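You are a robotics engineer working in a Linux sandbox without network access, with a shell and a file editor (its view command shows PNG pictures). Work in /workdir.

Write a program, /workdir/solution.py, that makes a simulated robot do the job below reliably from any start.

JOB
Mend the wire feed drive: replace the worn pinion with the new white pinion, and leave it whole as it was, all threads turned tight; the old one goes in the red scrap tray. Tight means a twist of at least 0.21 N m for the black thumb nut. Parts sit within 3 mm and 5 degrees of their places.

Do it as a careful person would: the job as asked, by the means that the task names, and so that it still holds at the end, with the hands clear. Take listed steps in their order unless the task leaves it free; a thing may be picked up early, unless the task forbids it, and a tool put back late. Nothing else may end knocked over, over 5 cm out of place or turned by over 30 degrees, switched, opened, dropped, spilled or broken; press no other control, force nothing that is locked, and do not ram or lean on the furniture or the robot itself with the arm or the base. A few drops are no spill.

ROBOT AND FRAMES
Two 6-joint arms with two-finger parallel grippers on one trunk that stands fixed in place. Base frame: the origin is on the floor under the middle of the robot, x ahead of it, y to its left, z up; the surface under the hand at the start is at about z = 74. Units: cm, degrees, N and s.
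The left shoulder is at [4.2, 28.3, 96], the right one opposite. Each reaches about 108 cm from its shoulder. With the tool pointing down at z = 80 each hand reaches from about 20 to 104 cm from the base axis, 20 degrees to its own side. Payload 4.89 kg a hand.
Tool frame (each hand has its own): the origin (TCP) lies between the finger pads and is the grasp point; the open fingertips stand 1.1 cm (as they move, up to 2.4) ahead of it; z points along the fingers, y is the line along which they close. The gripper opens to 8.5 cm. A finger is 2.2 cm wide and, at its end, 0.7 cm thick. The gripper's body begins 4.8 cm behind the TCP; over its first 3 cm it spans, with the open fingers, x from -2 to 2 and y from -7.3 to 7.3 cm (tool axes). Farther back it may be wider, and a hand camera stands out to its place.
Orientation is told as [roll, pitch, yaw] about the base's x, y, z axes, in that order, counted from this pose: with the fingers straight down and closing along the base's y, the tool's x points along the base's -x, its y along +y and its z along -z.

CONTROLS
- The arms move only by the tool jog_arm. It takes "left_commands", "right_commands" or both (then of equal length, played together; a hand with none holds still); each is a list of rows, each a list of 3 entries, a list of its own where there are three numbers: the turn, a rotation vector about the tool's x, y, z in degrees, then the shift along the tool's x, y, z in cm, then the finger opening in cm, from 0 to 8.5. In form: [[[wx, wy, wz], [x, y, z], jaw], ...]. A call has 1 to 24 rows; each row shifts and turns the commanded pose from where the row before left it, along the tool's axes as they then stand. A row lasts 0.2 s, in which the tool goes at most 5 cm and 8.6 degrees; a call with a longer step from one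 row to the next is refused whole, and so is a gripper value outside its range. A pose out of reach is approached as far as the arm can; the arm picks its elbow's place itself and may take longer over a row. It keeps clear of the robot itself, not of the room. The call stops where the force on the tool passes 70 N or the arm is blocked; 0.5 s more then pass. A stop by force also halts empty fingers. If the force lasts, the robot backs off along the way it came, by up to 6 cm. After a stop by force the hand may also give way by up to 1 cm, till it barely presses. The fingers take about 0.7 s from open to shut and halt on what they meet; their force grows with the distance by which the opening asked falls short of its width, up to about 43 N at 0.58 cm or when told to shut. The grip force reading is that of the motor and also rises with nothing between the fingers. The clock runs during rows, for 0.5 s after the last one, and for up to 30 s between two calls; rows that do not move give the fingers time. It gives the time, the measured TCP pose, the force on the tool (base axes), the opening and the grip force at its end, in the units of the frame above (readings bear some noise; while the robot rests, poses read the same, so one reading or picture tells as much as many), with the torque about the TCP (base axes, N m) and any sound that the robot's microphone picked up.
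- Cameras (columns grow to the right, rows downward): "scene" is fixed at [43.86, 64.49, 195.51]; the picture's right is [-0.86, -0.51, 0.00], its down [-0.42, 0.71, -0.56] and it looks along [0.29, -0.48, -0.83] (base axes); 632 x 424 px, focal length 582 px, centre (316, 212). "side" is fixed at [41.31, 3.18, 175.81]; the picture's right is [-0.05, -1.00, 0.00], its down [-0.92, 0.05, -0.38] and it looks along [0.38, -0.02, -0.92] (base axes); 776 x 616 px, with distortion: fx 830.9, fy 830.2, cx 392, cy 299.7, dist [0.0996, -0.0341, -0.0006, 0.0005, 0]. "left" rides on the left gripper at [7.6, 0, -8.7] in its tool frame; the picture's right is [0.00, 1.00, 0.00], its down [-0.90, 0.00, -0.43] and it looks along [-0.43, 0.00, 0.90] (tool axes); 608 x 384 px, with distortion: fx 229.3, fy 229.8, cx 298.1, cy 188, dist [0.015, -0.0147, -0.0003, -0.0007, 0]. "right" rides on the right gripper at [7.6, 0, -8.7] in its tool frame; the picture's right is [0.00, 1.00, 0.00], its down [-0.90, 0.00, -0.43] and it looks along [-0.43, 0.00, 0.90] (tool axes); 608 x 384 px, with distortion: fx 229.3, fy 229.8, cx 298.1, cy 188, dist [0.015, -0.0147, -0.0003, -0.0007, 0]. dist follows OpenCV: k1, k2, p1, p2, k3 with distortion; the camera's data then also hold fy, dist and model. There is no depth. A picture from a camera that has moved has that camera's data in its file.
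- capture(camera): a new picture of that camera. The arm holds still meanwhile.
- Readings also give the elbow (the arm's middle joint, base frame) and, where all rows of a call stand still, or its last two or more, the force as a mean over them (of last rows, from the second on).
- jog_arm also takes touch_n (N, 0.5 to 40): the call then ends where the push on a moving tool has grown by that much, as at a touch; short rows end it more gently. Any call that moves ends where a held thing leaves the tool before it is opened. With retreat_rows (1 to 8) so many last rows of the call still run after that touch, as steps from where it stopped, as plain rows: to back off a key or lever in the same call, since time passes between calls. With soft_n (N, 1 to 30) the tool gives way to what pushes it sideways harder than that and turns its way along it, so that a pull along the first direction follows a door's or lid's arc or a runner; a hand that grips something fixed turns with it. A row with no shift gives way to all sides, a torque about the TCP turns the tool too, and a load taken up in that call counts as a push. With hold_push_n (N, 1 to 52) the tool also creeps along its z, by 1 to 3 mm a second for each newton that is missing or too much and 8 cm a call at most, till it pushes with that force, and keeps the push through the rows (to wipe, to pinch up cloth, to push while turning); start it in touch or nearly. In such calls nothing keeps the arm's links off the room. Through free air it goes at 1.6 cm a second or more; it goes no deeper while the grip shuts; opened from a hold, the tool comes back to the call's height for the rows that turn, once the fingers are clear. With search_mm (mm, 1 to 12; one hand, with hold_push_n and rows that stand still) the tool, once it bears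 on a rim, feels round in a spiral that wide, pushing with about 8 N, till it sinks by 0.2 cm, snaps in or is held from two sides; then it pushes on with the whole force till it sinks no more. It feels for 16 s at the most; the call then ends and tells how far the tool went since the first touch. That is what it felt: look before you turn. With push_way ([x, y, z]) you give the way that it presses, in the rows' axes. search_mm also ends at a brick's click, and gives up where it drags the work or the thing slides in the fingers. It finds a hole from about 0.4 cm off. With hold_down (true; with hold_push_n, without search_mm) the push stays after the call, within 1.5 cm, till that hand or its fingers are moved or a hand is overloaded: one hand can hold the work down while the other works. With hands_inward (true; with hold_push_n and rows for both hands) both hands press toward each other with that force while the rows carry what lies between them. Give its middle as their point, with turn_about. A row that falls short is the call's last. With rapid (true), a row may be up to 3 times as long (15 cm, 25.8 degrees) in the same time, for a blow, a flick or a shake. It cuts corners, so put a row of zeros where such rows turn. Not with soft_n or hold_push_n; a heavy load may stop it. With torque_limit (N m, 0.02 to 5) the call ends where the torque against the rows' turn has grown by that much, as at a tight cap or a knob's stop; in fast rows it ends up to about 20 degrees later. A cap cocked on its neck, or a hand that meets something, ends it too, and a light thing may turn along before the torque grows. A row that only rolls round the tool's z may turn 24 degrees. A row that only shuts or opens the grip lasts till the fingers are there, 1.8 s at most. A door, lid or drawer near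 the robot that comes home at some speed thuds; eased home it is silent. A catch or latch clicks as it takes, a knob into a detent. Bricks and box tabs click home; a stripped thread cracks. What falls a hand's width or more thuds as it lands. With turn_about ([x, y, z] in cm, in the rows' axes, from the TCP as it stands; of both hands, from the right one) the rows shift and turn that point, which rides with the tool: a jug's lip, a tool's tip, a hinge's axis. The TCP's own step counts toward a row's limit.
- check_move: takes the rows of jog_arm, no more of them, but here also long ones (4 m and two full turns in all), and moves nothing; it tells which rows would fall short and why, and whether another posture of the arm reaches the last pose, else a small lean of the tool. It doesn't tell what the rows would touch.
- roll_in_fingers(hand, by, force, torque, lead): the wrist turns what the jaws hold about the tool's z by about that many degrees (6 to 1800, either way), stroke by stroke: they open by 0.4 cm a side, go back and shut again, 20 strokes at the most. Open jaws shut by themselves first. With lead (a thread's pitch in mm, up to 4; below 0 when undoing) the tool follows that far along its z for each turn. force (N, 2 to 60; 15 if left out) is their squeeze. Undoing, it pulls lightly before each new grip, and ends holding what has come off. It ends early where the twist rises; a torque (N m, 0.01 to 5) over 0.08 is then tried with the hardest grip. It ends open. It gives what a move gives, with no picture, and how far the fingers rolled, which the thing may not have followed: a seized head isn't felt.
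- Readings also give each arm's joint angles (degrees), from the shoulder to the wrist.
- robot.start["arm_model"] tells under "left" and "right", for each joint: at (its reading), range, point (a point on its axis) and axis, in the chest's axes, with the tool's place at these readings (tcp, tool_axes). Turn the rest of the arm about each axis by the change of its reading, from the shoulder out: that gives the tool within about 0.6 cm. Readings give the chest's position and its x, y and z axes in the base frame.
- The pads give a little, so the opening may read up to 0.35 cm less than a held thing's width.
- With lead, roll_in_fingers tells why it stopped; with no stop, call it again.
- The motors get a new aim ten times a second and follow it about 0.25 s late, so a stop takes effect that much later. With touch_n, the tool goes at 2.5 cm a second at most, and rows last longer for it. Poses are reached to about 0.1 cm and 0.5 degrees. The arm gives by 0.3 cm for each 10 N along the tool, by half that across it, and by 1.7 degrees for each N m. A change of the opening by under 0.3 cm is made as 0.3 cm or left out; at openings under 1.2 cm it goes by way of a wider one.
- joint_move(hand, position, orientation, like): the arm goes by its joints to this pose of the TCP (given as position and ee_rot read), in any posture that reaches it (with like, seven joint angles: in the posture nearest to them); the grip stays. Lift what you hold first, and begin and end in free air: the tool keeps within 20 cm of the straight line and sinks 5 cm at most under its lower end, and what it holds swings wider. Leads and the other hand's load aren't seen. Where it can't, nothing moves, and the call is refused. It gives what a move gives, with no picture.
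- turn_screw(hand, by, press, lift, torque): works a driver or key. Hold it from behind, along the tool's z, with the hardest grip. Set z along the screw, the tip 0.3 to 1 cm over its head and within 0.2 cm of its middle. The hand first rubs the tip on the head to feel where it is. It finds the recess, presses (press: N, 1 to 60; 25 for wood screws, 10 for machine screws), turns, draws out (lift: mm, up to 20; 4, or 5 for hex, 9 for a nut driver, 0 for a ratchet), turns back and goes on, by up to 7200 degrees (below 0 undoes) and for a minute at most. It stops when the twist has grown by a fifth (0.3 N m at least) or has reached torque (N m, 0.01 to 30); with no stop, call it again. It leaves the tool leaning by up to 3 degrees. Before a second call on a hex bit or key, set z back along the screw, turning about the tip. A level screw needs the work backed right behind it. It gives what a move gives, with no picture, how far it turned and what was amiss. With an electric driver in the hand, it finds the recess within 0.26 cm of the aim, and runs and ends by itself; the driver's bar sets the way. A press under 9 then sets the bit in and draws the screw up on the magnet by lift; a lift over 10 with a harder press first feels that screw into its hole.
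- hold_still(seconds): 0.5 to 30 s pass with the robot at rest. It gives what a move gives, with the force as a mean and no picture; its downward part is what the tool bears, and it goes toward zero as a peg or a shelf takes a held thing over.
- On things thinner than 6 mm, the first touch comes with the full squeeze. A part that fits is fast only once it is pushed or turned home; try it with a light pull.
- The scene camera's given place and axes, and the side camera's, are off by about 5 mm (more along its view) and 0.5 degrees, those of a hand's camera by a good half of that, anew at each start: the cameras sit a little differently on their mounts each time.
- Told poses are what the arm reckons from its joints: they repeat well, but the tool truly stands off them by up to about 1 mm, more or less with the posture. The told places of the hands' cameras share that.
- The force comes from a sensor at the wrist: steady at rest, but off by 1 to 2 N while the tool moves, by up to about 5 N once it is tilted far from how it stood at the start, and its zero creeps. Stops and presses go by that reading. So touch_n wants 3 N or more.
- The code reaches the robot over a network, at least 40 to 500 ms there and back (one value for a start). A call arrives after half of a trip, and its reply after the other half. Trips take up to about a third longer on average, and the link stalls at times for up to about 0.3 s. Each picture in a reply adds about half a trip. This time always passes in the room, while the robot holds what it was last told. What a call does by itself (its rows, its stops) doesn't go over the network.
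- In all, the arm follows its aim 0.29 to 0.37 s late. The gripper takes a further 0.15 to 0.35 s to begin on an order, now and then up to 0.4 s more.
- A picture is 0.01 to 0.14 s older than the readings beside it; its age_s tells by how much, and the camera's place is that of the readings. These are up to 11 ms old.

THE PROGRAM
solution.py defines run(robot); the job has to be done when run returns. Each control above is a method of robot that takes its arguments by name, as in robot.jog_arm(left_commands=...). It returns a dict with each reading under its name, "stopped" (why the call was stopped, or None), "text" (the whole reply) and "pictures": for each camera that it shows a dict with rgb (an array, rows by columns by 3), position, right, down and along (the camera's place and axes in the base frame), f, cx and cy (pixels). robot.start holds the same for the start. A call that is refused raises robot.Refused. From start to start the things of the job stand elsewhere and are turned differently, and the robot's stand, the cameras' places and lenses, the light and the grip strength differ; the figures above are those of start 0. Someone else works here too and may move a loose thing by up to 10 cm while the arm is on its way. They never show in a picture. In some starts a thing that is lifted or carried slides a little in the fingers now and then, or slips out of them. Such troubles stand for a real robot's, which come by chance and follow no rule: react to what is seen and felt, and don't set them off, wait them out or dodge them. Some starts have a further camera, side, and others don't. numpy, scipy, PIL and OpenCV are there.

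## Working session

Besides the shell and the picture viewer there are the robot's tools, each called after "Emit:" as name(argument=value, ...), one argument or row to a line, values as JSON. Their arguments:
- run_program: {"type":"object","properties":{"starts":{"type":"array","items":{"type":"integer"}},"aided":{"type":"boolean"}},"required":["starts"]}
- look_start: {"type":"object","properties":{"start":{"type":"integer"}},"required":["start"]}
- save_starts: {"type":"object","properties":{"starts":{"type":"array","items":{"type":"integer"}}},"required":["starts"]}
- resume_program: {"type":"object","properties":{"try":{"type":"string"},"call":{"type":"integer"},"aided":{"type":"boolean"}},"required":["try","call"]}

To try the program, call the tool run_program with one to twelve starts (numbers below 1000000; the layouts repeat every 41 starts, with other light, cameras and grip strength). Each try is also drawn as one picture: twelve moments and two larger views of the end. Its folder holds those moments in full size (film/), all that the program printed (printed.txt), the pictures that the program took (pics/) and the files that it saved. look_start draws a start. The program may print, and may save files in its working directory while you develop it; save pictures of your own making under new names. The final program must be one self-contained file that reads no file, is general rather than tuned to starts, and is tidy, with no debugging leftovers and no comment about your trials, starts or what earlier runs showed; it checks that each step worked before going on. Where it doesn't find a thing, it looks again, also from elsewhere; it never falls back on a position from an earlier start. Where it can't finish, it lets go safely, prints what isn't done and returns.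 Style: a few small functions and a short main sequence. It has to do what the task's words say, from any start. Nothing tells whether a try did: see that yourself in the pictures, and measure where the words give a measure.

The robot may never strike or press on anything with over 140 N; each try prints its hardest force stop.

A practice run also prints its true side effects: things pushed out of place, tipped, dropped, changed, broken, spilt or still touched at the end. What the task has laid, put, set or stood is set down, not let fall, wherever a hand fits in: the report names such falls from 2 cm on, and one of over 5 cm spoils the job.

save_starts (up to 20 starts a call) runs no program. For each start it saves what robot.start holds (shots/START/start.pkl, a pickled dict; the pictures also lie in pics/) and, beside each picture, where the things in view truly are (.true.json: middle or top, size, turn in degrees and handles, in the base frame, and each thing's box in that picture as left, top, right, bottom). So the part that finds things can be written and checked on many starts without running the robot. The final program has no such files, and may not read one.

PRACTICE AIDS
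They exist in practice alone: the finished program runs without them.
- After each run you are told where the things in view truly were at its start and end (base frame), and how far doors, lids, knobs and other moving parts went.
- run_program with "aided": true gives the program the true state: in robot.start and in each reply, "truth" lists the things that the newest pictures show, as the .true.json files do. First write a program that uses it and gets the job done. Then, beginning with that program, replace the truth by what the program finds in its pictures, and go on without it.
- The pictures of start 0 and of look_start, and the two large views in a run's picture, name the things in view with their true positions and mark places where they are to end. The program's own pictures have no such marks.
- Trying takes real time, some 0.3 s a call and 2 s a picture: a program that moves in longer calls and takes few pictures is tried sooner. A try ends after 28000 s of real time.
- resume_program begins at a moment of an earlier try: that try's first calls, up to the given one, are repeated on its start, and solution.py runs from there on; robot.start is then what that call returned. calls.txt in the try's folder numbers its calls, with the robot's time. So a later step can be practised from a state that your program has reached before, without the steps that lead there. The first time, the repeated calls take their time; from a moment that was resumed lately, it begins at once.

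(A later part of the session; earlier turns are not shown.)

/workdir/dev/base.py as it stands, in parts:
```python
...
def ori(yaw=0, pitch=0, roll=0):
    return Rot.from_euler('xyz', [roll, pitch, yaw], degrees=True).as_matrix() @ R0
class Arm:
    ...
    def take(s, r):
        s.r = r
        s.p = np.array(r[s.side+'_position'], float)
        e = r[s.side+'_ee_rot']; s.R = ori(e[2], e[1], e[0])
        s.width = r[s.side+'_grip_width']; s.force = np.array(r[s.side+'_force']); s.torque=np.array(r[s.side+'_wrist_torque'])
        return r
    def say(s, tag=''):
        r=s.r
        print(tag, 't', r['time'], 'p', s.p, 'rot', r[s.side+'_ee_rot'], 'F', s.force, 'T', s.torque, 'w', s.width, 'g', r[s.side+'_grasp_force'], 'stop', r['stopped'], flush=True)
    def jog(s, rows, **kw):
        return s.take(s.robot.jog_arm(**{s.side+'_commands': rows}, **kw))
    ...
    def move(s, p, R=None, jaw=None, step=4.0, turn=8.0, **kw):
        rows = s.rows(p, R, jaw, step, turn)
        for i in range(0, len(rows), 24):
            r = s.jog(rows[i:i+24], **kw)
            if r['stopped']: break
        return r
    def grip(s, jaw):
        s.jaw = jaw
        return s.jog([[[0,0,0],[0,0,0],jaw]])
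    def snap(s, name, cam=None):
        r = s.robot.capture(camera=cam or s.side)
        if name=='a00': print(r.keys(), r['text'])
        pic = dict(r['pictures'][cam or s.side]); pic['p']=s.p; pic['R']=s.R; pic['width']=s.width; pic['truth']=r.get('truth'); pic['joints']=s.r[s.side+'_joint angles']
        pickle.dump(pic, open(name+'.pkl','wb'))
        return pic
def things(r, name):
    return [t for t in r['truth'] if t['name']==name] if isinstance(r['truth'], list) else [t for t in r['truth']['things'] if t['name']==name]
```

Emit:
run_program(
  starts=[0],
  aided=true,
)

```text
start 0: the program ran to its end; ended at 53 s after 46 calls; force stops 0; side effects: none; picture: runs/004_start0/film.png
truly, at the start (base frame, cm): white pinion middle [77.7, 23.9, 74.9], turned 141.0 degrees; brass wire guide middle [79.9, 10.0, 83.1], turned -90.0 degrees; red bearing bar middle [77.0, 10.0, 84.9], turned -90.0 degrees; steel feed roller middle [77.0, 13.2, 83.1], turned -90.0 degrees; steel feed roller middle [77.0, 6.8, 83.1], turned -90.0 degrees; black thumb nut middle [77.0, 13.2, 86.2], turned -90.0 degrees; black thumb nut middle [77.0, 6.8, 86.2], turned -90.0 degrees; worn pinion middle [77.0, 10.0, 82.0], turned -90.0 degrees; scrap top [80.0, -22.0, 74.4], turned -90.0 degrees; red scrap tray middle [80.0, -22.0, 75.5], turned -90.0 degrees
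truly, at the end (base frame, cm): white pinion middle [77.7, 23.9, 74.9], turned 141.0 degrees; brass wire guide middle [79.9, 10.0, 83.1], turned -90.0 degrees; red bearing bar middle [77.0, 10.0, 84.9], turned -90.0 degrees; steel feed roller middle [77.0, 13.2, 83.1], turned -90.0 degrees; steel feed roller middle [77.0, 6.8, 83.1], turned -90.0 degrees; black thumb nut middle [77.0, 13.2, 86.2], turned -90.0 degrees; black thumb nut middle [77.0, 6.8, 86.2], turned -90.0 degrees; worn pinion middle [77.0, 10.0, 82.0], turned -90.0 degrees; scrap top [80.0, -22.0, 74.4], turned -90.0 degrees; red scrap tray middle [80.0, -22.0, 75.5], turned -90.0 degrees; leaflet middle [111.1, 16.8, 87.3], turned -90.0 degrees
ints allow a turn about the tool's z of", 'chest position', 'chest axes', 'truth', 'pictures']) dict_keys([])
dict_keys(['stopped', 'text', 'taken', 'truth', 'pictures']) taken
1 t 4.0 p [77.01 10.08 92.02] rot [0.0, 0.0, 0.0] F [0.4 0.  0.4] T [-0.03  0.06  0.04] w 8.51 g 0.1 stop None
2 t 6.3 p [76.98  9.97 92.05] rot [0.0, 0.0, 45.3] F [0.2 0.1 0.2] T [-0.02  0.04  0.  ] w 8.51 g 0.1 stop None
3 t 8.6 p [77.05 10.02 91.95] rot [0.1, 0.0, 89.9] F [ 0.4 -0.2  0.1] T [ 0.03  0.05 -0.03] w 8.51 g 0.0 stop None
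4 t 10.9 p [76.95  9.94 92.09] rot [-0.3, 0.1, 134.9] F [ 0.4 -0.1  0.2] T [0.01 0.06 0.01] w 8.51 g 0.1 stop None
5 t 15.5 p [76.99  9.99 91.87] rot [-0.3, 0.0, -0.2] F [0.5 0.4 0.1] T [-0.06  0.05 -0.01] w 8.51 g 0.0 stop None
6 t 17.8 p [77.    9.98 91.99] rot [-0.2, 0.4, -45.0] F [ 0.6 -0.2  0.1] T [ 0.02  0.07 -0.01] w 8.51 g 0.2 stop None
7 t 20.1 p [76.97  9.97 92.02] rot [0.1, 0.0, -90.0] F [ 0.2 -0.3  0. ] T [0.03 0.03 0.  ] w 8.51 g 0.0 stop None
8 t 22.5 p [76.97 10.09 92.03] rot [0.0, 0.0, -134.8] F [0.6 0.4 0.1] T [-0.07  0.07  0.  ] w 8.51 g 0.1 stop None
9 t 27.0 p [77.04  9.93 91.97] rot [0.2, -0.1, 0.1] F [ 0.5  0.3 -0.1] T [-0.07  0.07  0.  ] w 8.51 g 0.0 stop None
10 t 28.6 p [83.92 10.03 91.97] rot [-0.5, 0.2, -0.1] F [-0.1 -0.1  0.3] T [0. 0. 0.] w 8.51 g 0.0 stop None
11 t 30.1 p [80.07 10.06 90.04] rot [0.2, -0.2, -0.1] F [0.2 0.2 0.2] T [-0.03  0.03  0.  ] w 8.51 g 0.1 stop None
12 t 33.1 p [69.01  9.94 86.03] rot [0.2, -0.1, -0.1] F [ 0.4 -0.1  0.5] T [-0.01  0.05  0.01] w 8.51 g 0.0 stop None
13 t 36.2 p [67.95  9.99 84.03] rot [-0.4, -29.8, 0.3] F [-0.8  0.2 -1.1] T [-0.02 -0.25  0.05] w 8.51 g 0.0 stop None
14 t 38.8 p [67.93  9.99 83.95] rot [0.1, -44.8, 0.1] F [-0.7  0.5 -2.3] T [-0.04 -0.39  0.05] w 8.51 g 0.0 stop None
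15 t 43.1 p [90.   12.04 97.93] rot [0.0, -24.8, 0.0] F [-0.8  0.3 -1. ] T [-0.02 -0.22  0.04] w 8.51 g 0.1 stop None
16 t 44.9 p [ 90.02  11.95 107.95] rot [0.1, -24.9, 0.0] F [-0.5  0.3 -1.3] T [-0.03 -0.22  0.02] w 8.51 g 0.1 stop None
17 t 46.9 p [90.1  22.03 98.11] rot [0.0, -25.0, 0.0] F [-0.7  0.2 -1.2] T [-0.02 -0.24  0.05] w 8.51 g 0.0 stop None
18 t 48.6 p [ 89.93  22.02 107.89] rot [0.1, -25.1, 0.0] F [-0.4  0.5 -1.2] T [-0.06 -0.19  0.03] w 8.51 g 0.1 stop None
19 t 50.6 p [90.06 31.93 98.01] rot [0.0, -25.1, 0.0] F [ 0.  0. -1.] T [ 0.01 -0.13  0.04] w 8.51 g 0.1 stop None
20 t 52.3 p [ 90.03  32.   108.06] rot [0.0, -25.1, 0.0] F [-0.6  0.2 -1.3] T [-0.02 -0.23  0.03] w 8.51 g 0.0 stop None
```

```bash
cd /workdir; ls runs/004_start0 | head -50; cat runs/004_start0/calls.txt | head; cat > dev/mont.py <<'EOF'
import sys, pickle, numpy as np
from PIL import Image, ImageDraw
# usage: mont.py out cols scale crop(x0,y0,x1,y1|-) files...
out, cols, sc, crop = sys.argv[1], int(sys.argv[2]), float(sys.argv[3]), sys.argv[4]
ims=[]
for f in sys.argv[5:]:
    im = Image.fromarray(pickle.load(open(f,'rb'))['rgb']) if f.endswith('pkl') else Image.open(f).convert('RGB')
    if crop!='-': im=im.crop(tuple(map(int,crop.split(','))))
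    im=im.resize((int(im.width*sc),int(im.height*sc)),Image.LANCZOS)
    ImageDraw.Draw(im).text((3,3),'/'.join(f.split('/')[-3:]),fill=(255,255,0))
    ims.append(im)
w=max(i.width for i in ims); h=max(i.height for i in ims)
M=Image.new('RGB',(cols*w,-(-len(ims)//cols)*h))
for k,i in enumerate(ims): M.paste(i,((k%cols)*w,(k//cols)*h))
M.save(out)
EOF
D=runs/004_start0; python3 dev/mont.py v/a.png 2 1.6 - $D/a01.pkl $D/a03.pkl $D/a10.pkl $D/a12.pkl $D/a13.pkl $D/a14.pkl;  python3 dev/mont.py v/b.png 2 1.6 - $D/a15.pkl $D/a17.pkl $D/a18.pkl $D/a19.pkl
```

```text
a00.pkl
a01.pkl
a02.pkl
a03.pkl
a04.pkl
a05.pkl
a06.pkl
a07.pkl
a08.pkl
a09.pkl
a10.pkl
a11.pkl
a12.pkl
a13.pkl
a14.pkl
a15.pkl
a16.pkl
a17.pkl
a18.pkl
a19.pkl
a20.pkl
calls.txt
film
film.png
pics
printed.txt
solution.py
1 2.4 s jog_arm
2 2.6 s capture
3 4.0 s jog_arm
4 4.1 s capture
5 6.3 s jog_arm
6 6.5 s capture
7 8.6 s jog_arm
8 8.8 s capture
9 10.9 s jog_arm
10 11.1 s capture
```

View /workdir/v/a.png

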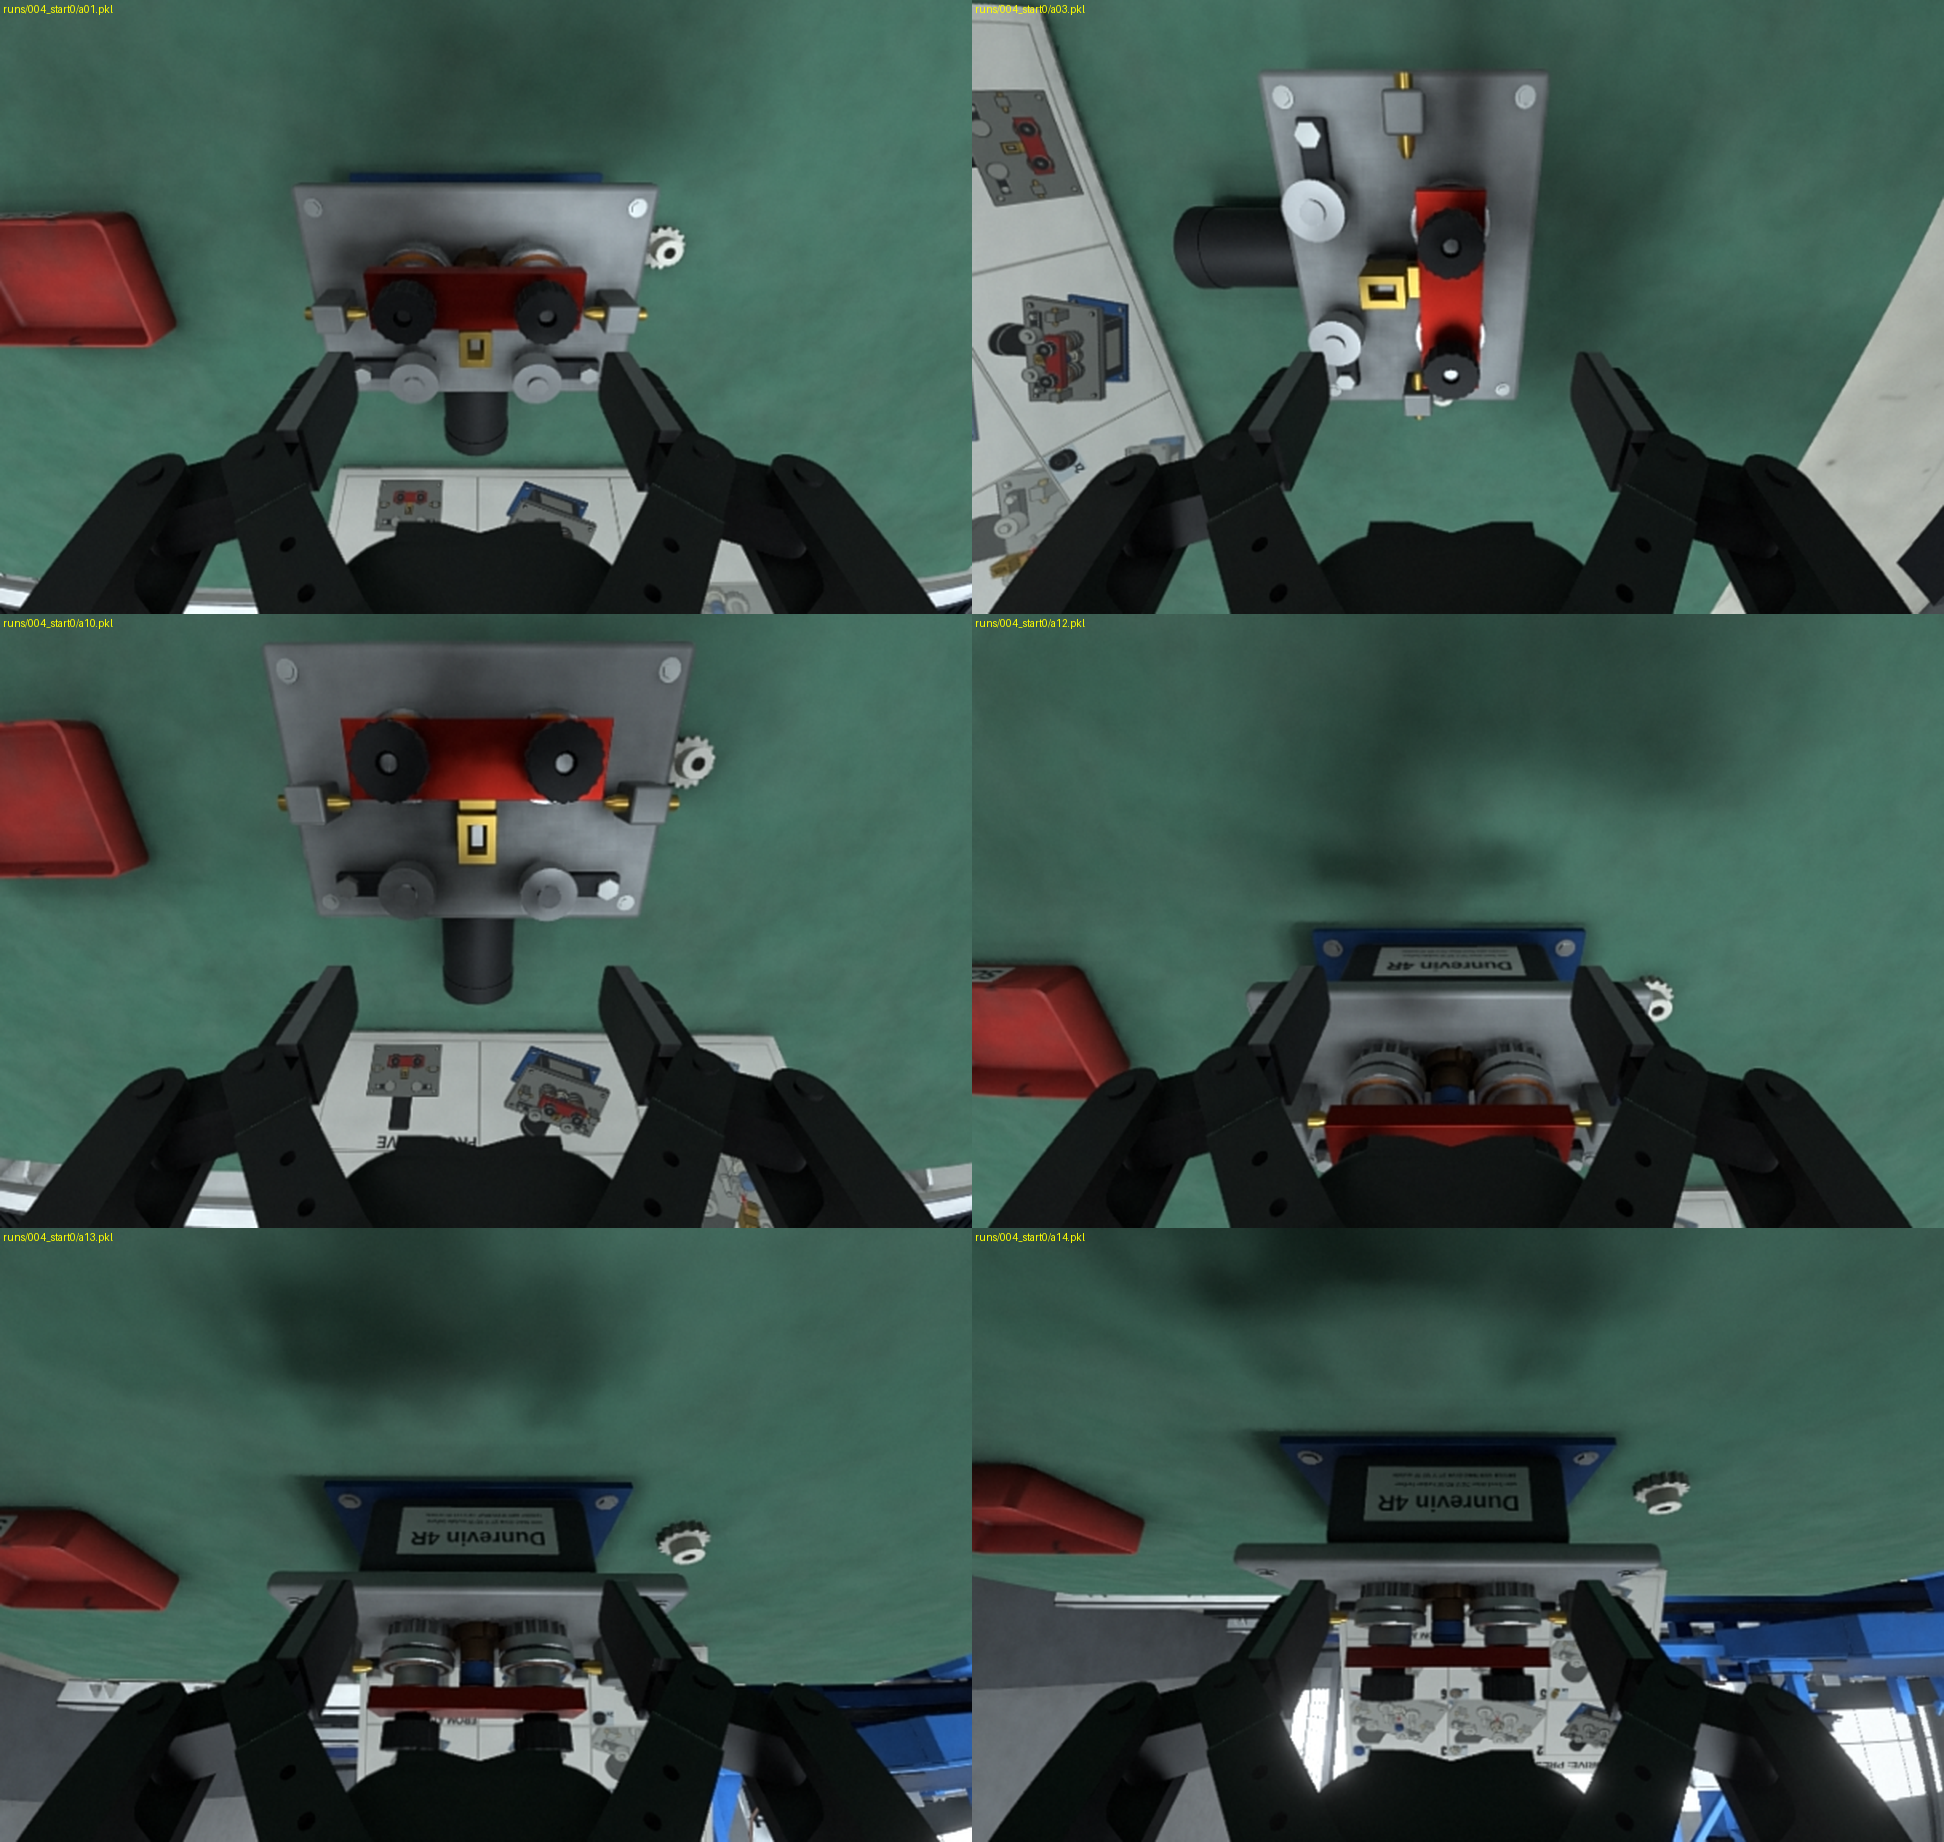

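View /workdir/v/b.png

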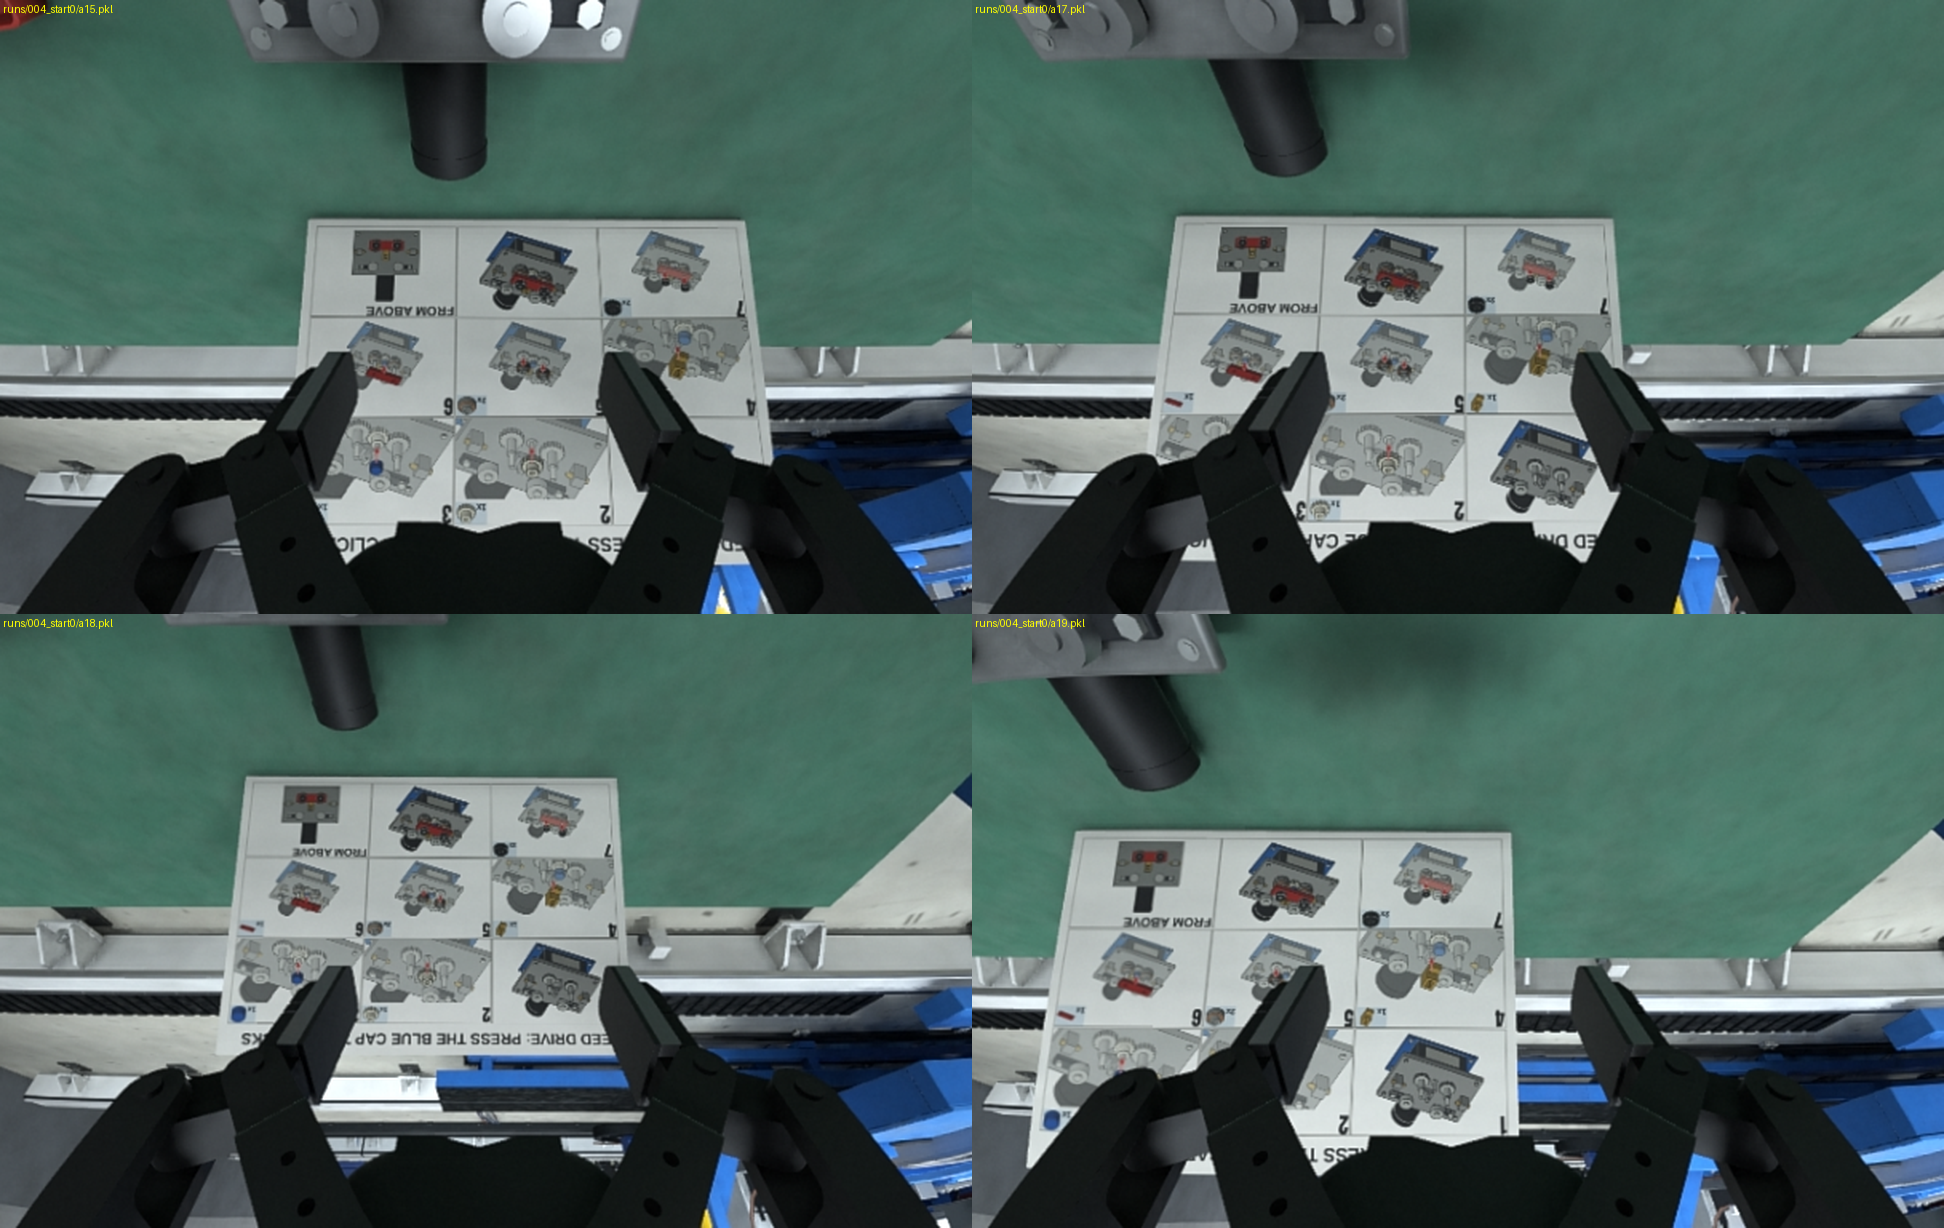

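```bash
cd /workdir; D=runs/004_start0; python3 dev/mont.py v/a.png 2 5 200,200,400,340 $D/a12.pkl $D/a13.pkl $D/a14.pkl $D/a03.pkl; python3 - <<'EOF'
import pickle
from PIL import Image
D='runs/004_start0/'
a=Image.fromarray(pickle.load(open(D+'a17.pkl','rb'))['rgb']).crop((110,130,410,330)).rotate(180).resize((1800,1200),Image.LANCZOS); a.save('v/b.png')
EOF
```

```text
(no output)
```

View /workdir/v/a.png

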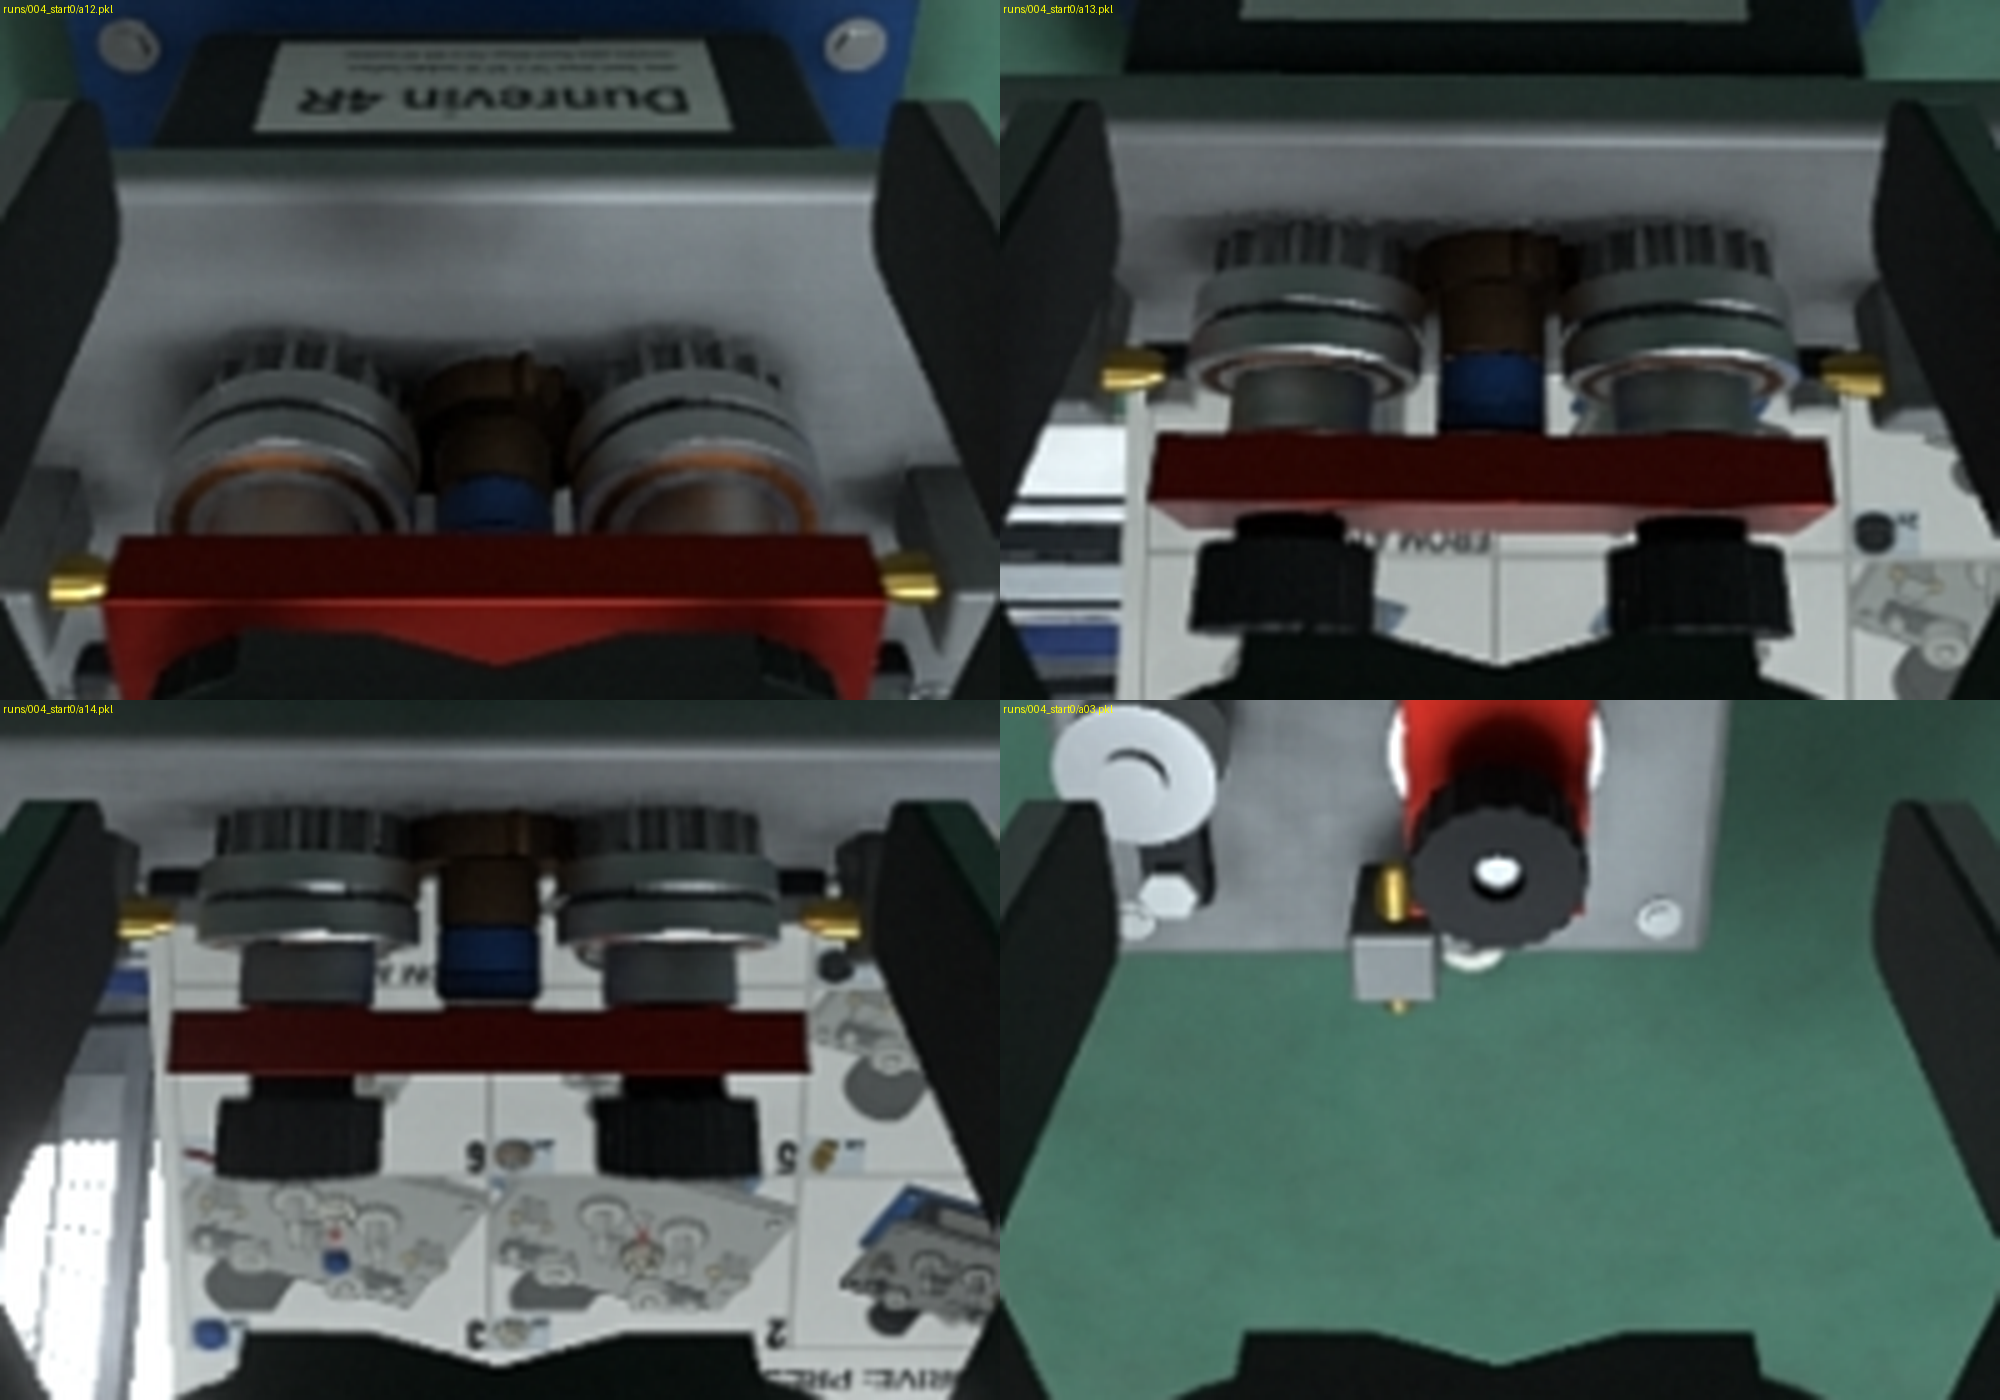

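```bash
cd /workdir; cat > dev/e2.py <<'EOF'
def run(robot):
    a = Arm(robot, 'left')
    c = np.array([77.,13.2,0])
    a.move(c+[0,0,95], ori(), jaw=4.5); a.say('at')
    Z=[[0,0,0],[0,0,0],4.5]
    for k in range(3): a.jog([Z]); a.say('zero')
    for k in range(3): a.jog([[[0,0,0],[0,0,1.0],4.5]]); a.say('down1')
    for k in range(6): a.jog([[[0,0,0],[0.02,0,0],4.5]]); a.say('x.02')
    for k in range(4): a.move(c+[0,0,92], ori()); a.say('corr')
    a.move(c+[0,0,88.0], ori()); a.say('down')
    a.move(c+[0,0,88.0], ori()); a.say('down')
    a.snap('b0')
    r=a.grip(2.6); a.say('grip'); a.snap('b1')
    r=a.take(robot.hold_still(seconds=0.5)); a.say('hold')
    for k in range(4):
        r=a.take(robot.roll_in_fingers(hand='left', by=-720, force=30, lead=-1.0)); a.say('roll'); print(r['text'].split('\n')[0], {k:v for k,v in r.items() if k not in robot.start})
        print(things(r,'black thumb nut'))
        a.snap('b%d'%(k+2))
        if a.width<2.9: break
EOF
cat dev/base.py dev/e2.py > solution.py
```

```text
(no output)
```

Emit:
run_program(
  starts=[0],
  aided=true,
)

```text
start 0: the program ran to its end; ended at 229 s after 29 calls; force stops 0; side effects: fd nut0 is still touched; picture: runs/005_start0/film.png
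truly, at the start (base frame, cm): white pinion middle [77.7, 23.9, 74.9], turned 141.0 degrees; brass wire guide middle [79.9, 10.0, 83.1], turned -90.0 degrees; red bearing bar middle [77.0, 10.0, 84.9], turned -90.0 degrees; steel feed roller middle [77.0, 13.2, 83.1], turned -90.0 degrees; steel feed roller middle [77.0, 6.8, 83.1], turned -90.0 degrees; black thumb nut middle [77.0, 13.2, 86.2], turned -90.0 degrees; black thumb nut middle [77.0, 6.8, 86.2], turned -90.0 degrees; worn pinion middle [77.0, 10.0, 82.0], turned -90.0 degrees; scrap top [80.0, -22.0, 74.4], turned -90.0 degrees; red scrap tray middle [80.0, -22.0, 75.5], turned -90.0 degrees
truly, at the end (base frame, cm): white pinion middle [77.7, 23.9, 74.9], turned 141.0 degrees; brass wire guide middle [79.9, 10.0, 83.1], turned -90.0 degrees; red bearing bar middle [77.0, 10.0, 84.9], turned -90.0 degrees; steel feed roller middle [77.0, 13.2, 83.1], turned -90.0 degrees; steel feed roller middle [77.0, 6.8, 83.1], turned -90.0 degrees; black thumb nut middle [77.0, 13.2, 87.4], turned -90.0 degrees; black thumb nut middle [77.0, 6.8, 86.2], turned -90.0 degrees; worn pinion middle [77.0, 10.0, 82.0], turned -90.0 degrees; scrap top [80.0, -22.0, 74.4], turned -90.0 degrees; leaflet middle [111.1, 16.8, 87.3], turned -90.0 degrees; red scrap tray middle [80.0, -22.0, 75.5], turned -90.0 degrees
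.06 0.  ] w 4.52 g 0.1 stop None
corr t 16.1 p [77.01 13.17 91.97] rot [0.0, 0.0, 0.0] F [0.1 0.  0. ] T [-0.01  0.02 -0.01] w 4.52 g 0.0 stop None
corr t 17.1 p [77.01 13.17 92.05] rot [0.0, -0.1, 0.0] F [0.2 0.  0.2] T [-0.01  0.03 -0.01] w 4.52 g 0.1 stop None
corr t 18.2 p [76.98 13.26 92.06] rot [0.0, -0.1, 0.0] F [ 0.3 -0.1  0.2] T [-0.01  0.03  0.01] w 4.52 g 0.0 stop None
corr t 19.2 p [77.02 13.16 91.94] rot [0.0, -0.1, 0.0] F [0.2 0.  0.2] T [-0.01  0.02  0.02] w 4.52 g 0.0 stop None
down t 20.3 p [76.95 13.26 88.09] rot [-0.3, 0.4, 0.0] F [ 0.5 -0.2  0. ] T [0.   0.06 0.01] w 4.52 g 0.0 stop None
down t 21.4 p [77.01 13.16 87.9 ] rot [0.4, 0.2, 0.0] F [ 0.5 -0.3  0.4] T [ 0.04  0.08 -0.01] w 4.52 g 0.1 stop None
grip t 23.1 p [77.   13.13 87.9 ] rot [0.4, 0.2, 0.0] F [ 0.4 -0.1  0.6] T [0.02 0.05 0.  ] w 2.81 g 20.8 stop None
hold t 24.6 p [77.   13.13 87.9 ] rot [0.4, 0.2, 0.0] F [ 0.4 -0.2  0.9] T [-0.02  0.08  0.03] w 2.81 g 20.6 stop None
roll t 92.4 p [77.01 13.12 88.17] rot [0.7, 0.4, 0.1] F [0.2 0.  0.4] T [-0.02  0.02 -0.01] w 4.16 g 0.1 stop None
time: 92.4 {'left_mean force': [0.15, -0.01, 0.31], 'right_mean force': [0.45, -0.64, 0.44], 'fingers rolled': -720.0, 'strokes': 6}
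[{'name': 'black thumb nut', 'centre': [77.0, 13.2, 86.4], 'size': [2.8, 2.7, 1.6], 'yaw': -90.0, 'tilt': 0, 'foot_top_z': [85.6, 87.2]}, {'name': 'black thumb nut', 'centre': [77.0, 6.8, 86.2], 'size': [2.8, 2.7, 1.6], 'yaw': -90.0, 'tilt': 0, 'foot_top_z': [85.4, 87.0]}]
roll t 162.7 p [77.05 13.13 88.34] rot [0.3, 0.6, 0.1] F [0.4 0.  0.4] T [-0.02  0.05 -0.04] w 4.16 g 0.1 stop None
time: 162.7 {'left_mean force': [0.23, -0.1, 0.49], 'right_mean force': [0.42, -0.63, 0.39], 'fingers rolled': -720.0, 'strokes': 6}
[{'name': 'black thumb nut', 'centre': [77.0, 13.2, 86.7], 'size': [2.8, 2.7, 1.6], 'yaw': -89.0, 'tilt': 0, 'foot_top_z': [85.9, 87.5]}, {'name': 'black thumb nut', 'centre': [77.0, 6.8, 86.2], 'size': [2.8, 2.7, 1.6], 'yaw': -90.0, 'tilt': 0, 'foot_top_z': [85.4, 87.0]}]
roll t 228.3 p [77.05 13.13 89.19] rot [0.7, 1.4, 0.2] F [ 0.4 -0.3  0.1] T [ 0.02  0.06 -0.02] w 2.81 g 43.1 stop it has come off its thread and is still held
time: 228.3 {'fingers rolled': -720.0, 'strokes': 6}
[{'name': 'black thumb nut', 'centre': [77.0, 13.2, 87.4], 'size': [2.8, 2.7, 1.6], 'yaw': -90.0, 'tilt': 0, 'foot_top_z': [86.6, 88.2]}, {'name': 'black thumb nut', 'centre': [77.0, 6.8, 86.2], 'size': [2.8, 2.7, 1.6], 'yaw': -90.0, 'tilt': 0, 'foot_top_z': [85.4, 87.0]}]
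```

```bash
cd /workdir; D=runs/005_start0; head -20 $D/printed.txt; cat $D/calls.txt | tail -12; python3 dev/mont.py v/a.png 2 3.5 160,150,440,340 $D/b0.pkl $D/b1.pkl $D/b3.pkl $D/b4.pkl
```

```text
at t 2.4 p [76.98 13.15 95.05] rot [0.0, 0.1, -0.1] F [ 0.3 -0.6  0.1] T [ 0.05  0.03 -0.02] w 4.52 g 0.1 stop None
zero t 3.5 p [76.96 13.19 94.99] rot [0.0, -0.1, 0.0] F [0.2 0.2 0.1] T [-0.06  0.04 -0.01] w 4.52 g 0.1 stop None
zero t 4.5 p [76.96 13.19 95.  ] rot [0.0, -0.1, 0.0] F [ 0.3  0.1 -0.1] T [-0.04  0.06 -0.01] w 4.52 g 0.0 stop None
zero t 5.6 p [76.96 13.19 94.99] rot [0.0, -0.1, 0.0] F [0.  0.2 0.1] T [-0.07  0.02 -0.01] w 4.52 g 0.0 stop None
down1 t 6.6 p [76.99 13.19 94.01] rot [0.0, -0.1, 0.0] F [0.1 0.  0.4] T [-0.01  0.02  0.02] w 4.52 g 0.1 stop None
down1 t 7.7 p [77.   13.18 93.02] rot [0.0, 0.0, 0.0] F [ 0.2 -0.2  0.4] T [0.02 0.01 0.01] w 4.52 g 0.1 stop None
down1 t 8.7 p [76.99 13.18 91.94] rot [0.0, 0.0, 0.0] F [ 0.3 -0.1  0.3] T [0.02 0.03 0.  ] w 4.52 g 0.1 stop None
x.02 t 9.8 p [76.99 13.18 91.97] rot [0.0, -0.1, 0.0] F [ 0.5 -0.2  0.4] T [0.03 0.06 0.  ] w 4.52 g 0.0 stop None
x.02 t 10.8 p [76.99 13.18 91.96] rot [0.0, -0.1, 0.0] F [0.7 0.  0.3] T [0.   0.09 0.  ] w 4.52 g 0.0 stop None
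x.02 t 11.8 p [76.99 13.18 91.96] rot [0.0, -0.1, 0.0] F [0.3 0.1 0.3] T [0.01 0.04 0.  ] w 4.52 g 0.1 stop None
x.02 t 12.9 p [76.99 13.18 91.96] rot [0.0, -0.1, 0.0] F [ 0.5 -0.1  0.2] T [0.02 0.07 0.01] w 4.52 g 0.0 stop None
x.02 t 14.0 p [76.87 13.21 91.99] rot [0.0, -0.1, 0.0] F [0.4 0.1 0.4] T [0.   0.06 0.  ] w 4.52 g 0.0 stop None
x.02 t 15.0 p [76.87 13.2  91.97] rot [0.0, -0.1, 0.0] F [ 0.4 -0.1  0.3] T [0.02 0.06 0.  ] w 4.52 g 0.1 stop None
corr t 16.1 p [77.01 13.17 91.97] rot [0.0, 0.0, 0.0] F [0.1 0.  0. ] T [-0.01  0.02 -0.01] w 4.52 g 0.0 stop None
corr t 17.1 p [77.01 13.17 92.05] rot [0.0, -0.1, 0.0] F [0.2 0.  0.2] T [-0.01  0.03 -0.01] w 4.52 g 0.1 stop None
corr t 18.2 p [76.98 13.26 92.06] rot [0.0, -0.1, 0.0] F [ 0.3 -0.1  0.2] T [-0.01  0.03  0.01] w 4.52 g 0.0 stop None
corr t 19.2 p [77.02 13.16 91.94] rot [0.0, -0.1, 0.0] F [0.2 0.  0.2] T [-0.01  0.02  0.02] w 4.52 g 0.0 stop None
down t 20.3 p [76.95 13.26 88.09] rot [-0.3, 0.4, 0.0] F [ 0.5 -0.2  0. ] T [0.   0.06 0.01] w 4.52 g 0.0 stop None
down t 21.4 p [77.01 13.16 87.9 ] rot [0.4, 0.2, 0.0] F [ 0.5 -0.3  0.4] T [ 0.04  0.08 -0.01] w 4.52 g 0.1 stop None
grip t 23.1 p [77.   13.13 87.9 ] rot [0.4, 0.2, 0.0] F [ 0.4 -0.1  0.6] T [0.02 0.05 0.  ] w 2.81 g 20.8 stop None
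18 20.3 s jog_arm
19 21.4 s jog_arm
20 21.6 s capture
21 23.1 s jog_arm
22 23.3 s capture
23 24.6 s hold_still
24 92.4 s roll_in_fingers
25 92.6 s capture
26 162.7 s roll_in_fingers
27 162.9 s capture
28 228.3 s roll_in_fingers
29 228.5 s capture
```

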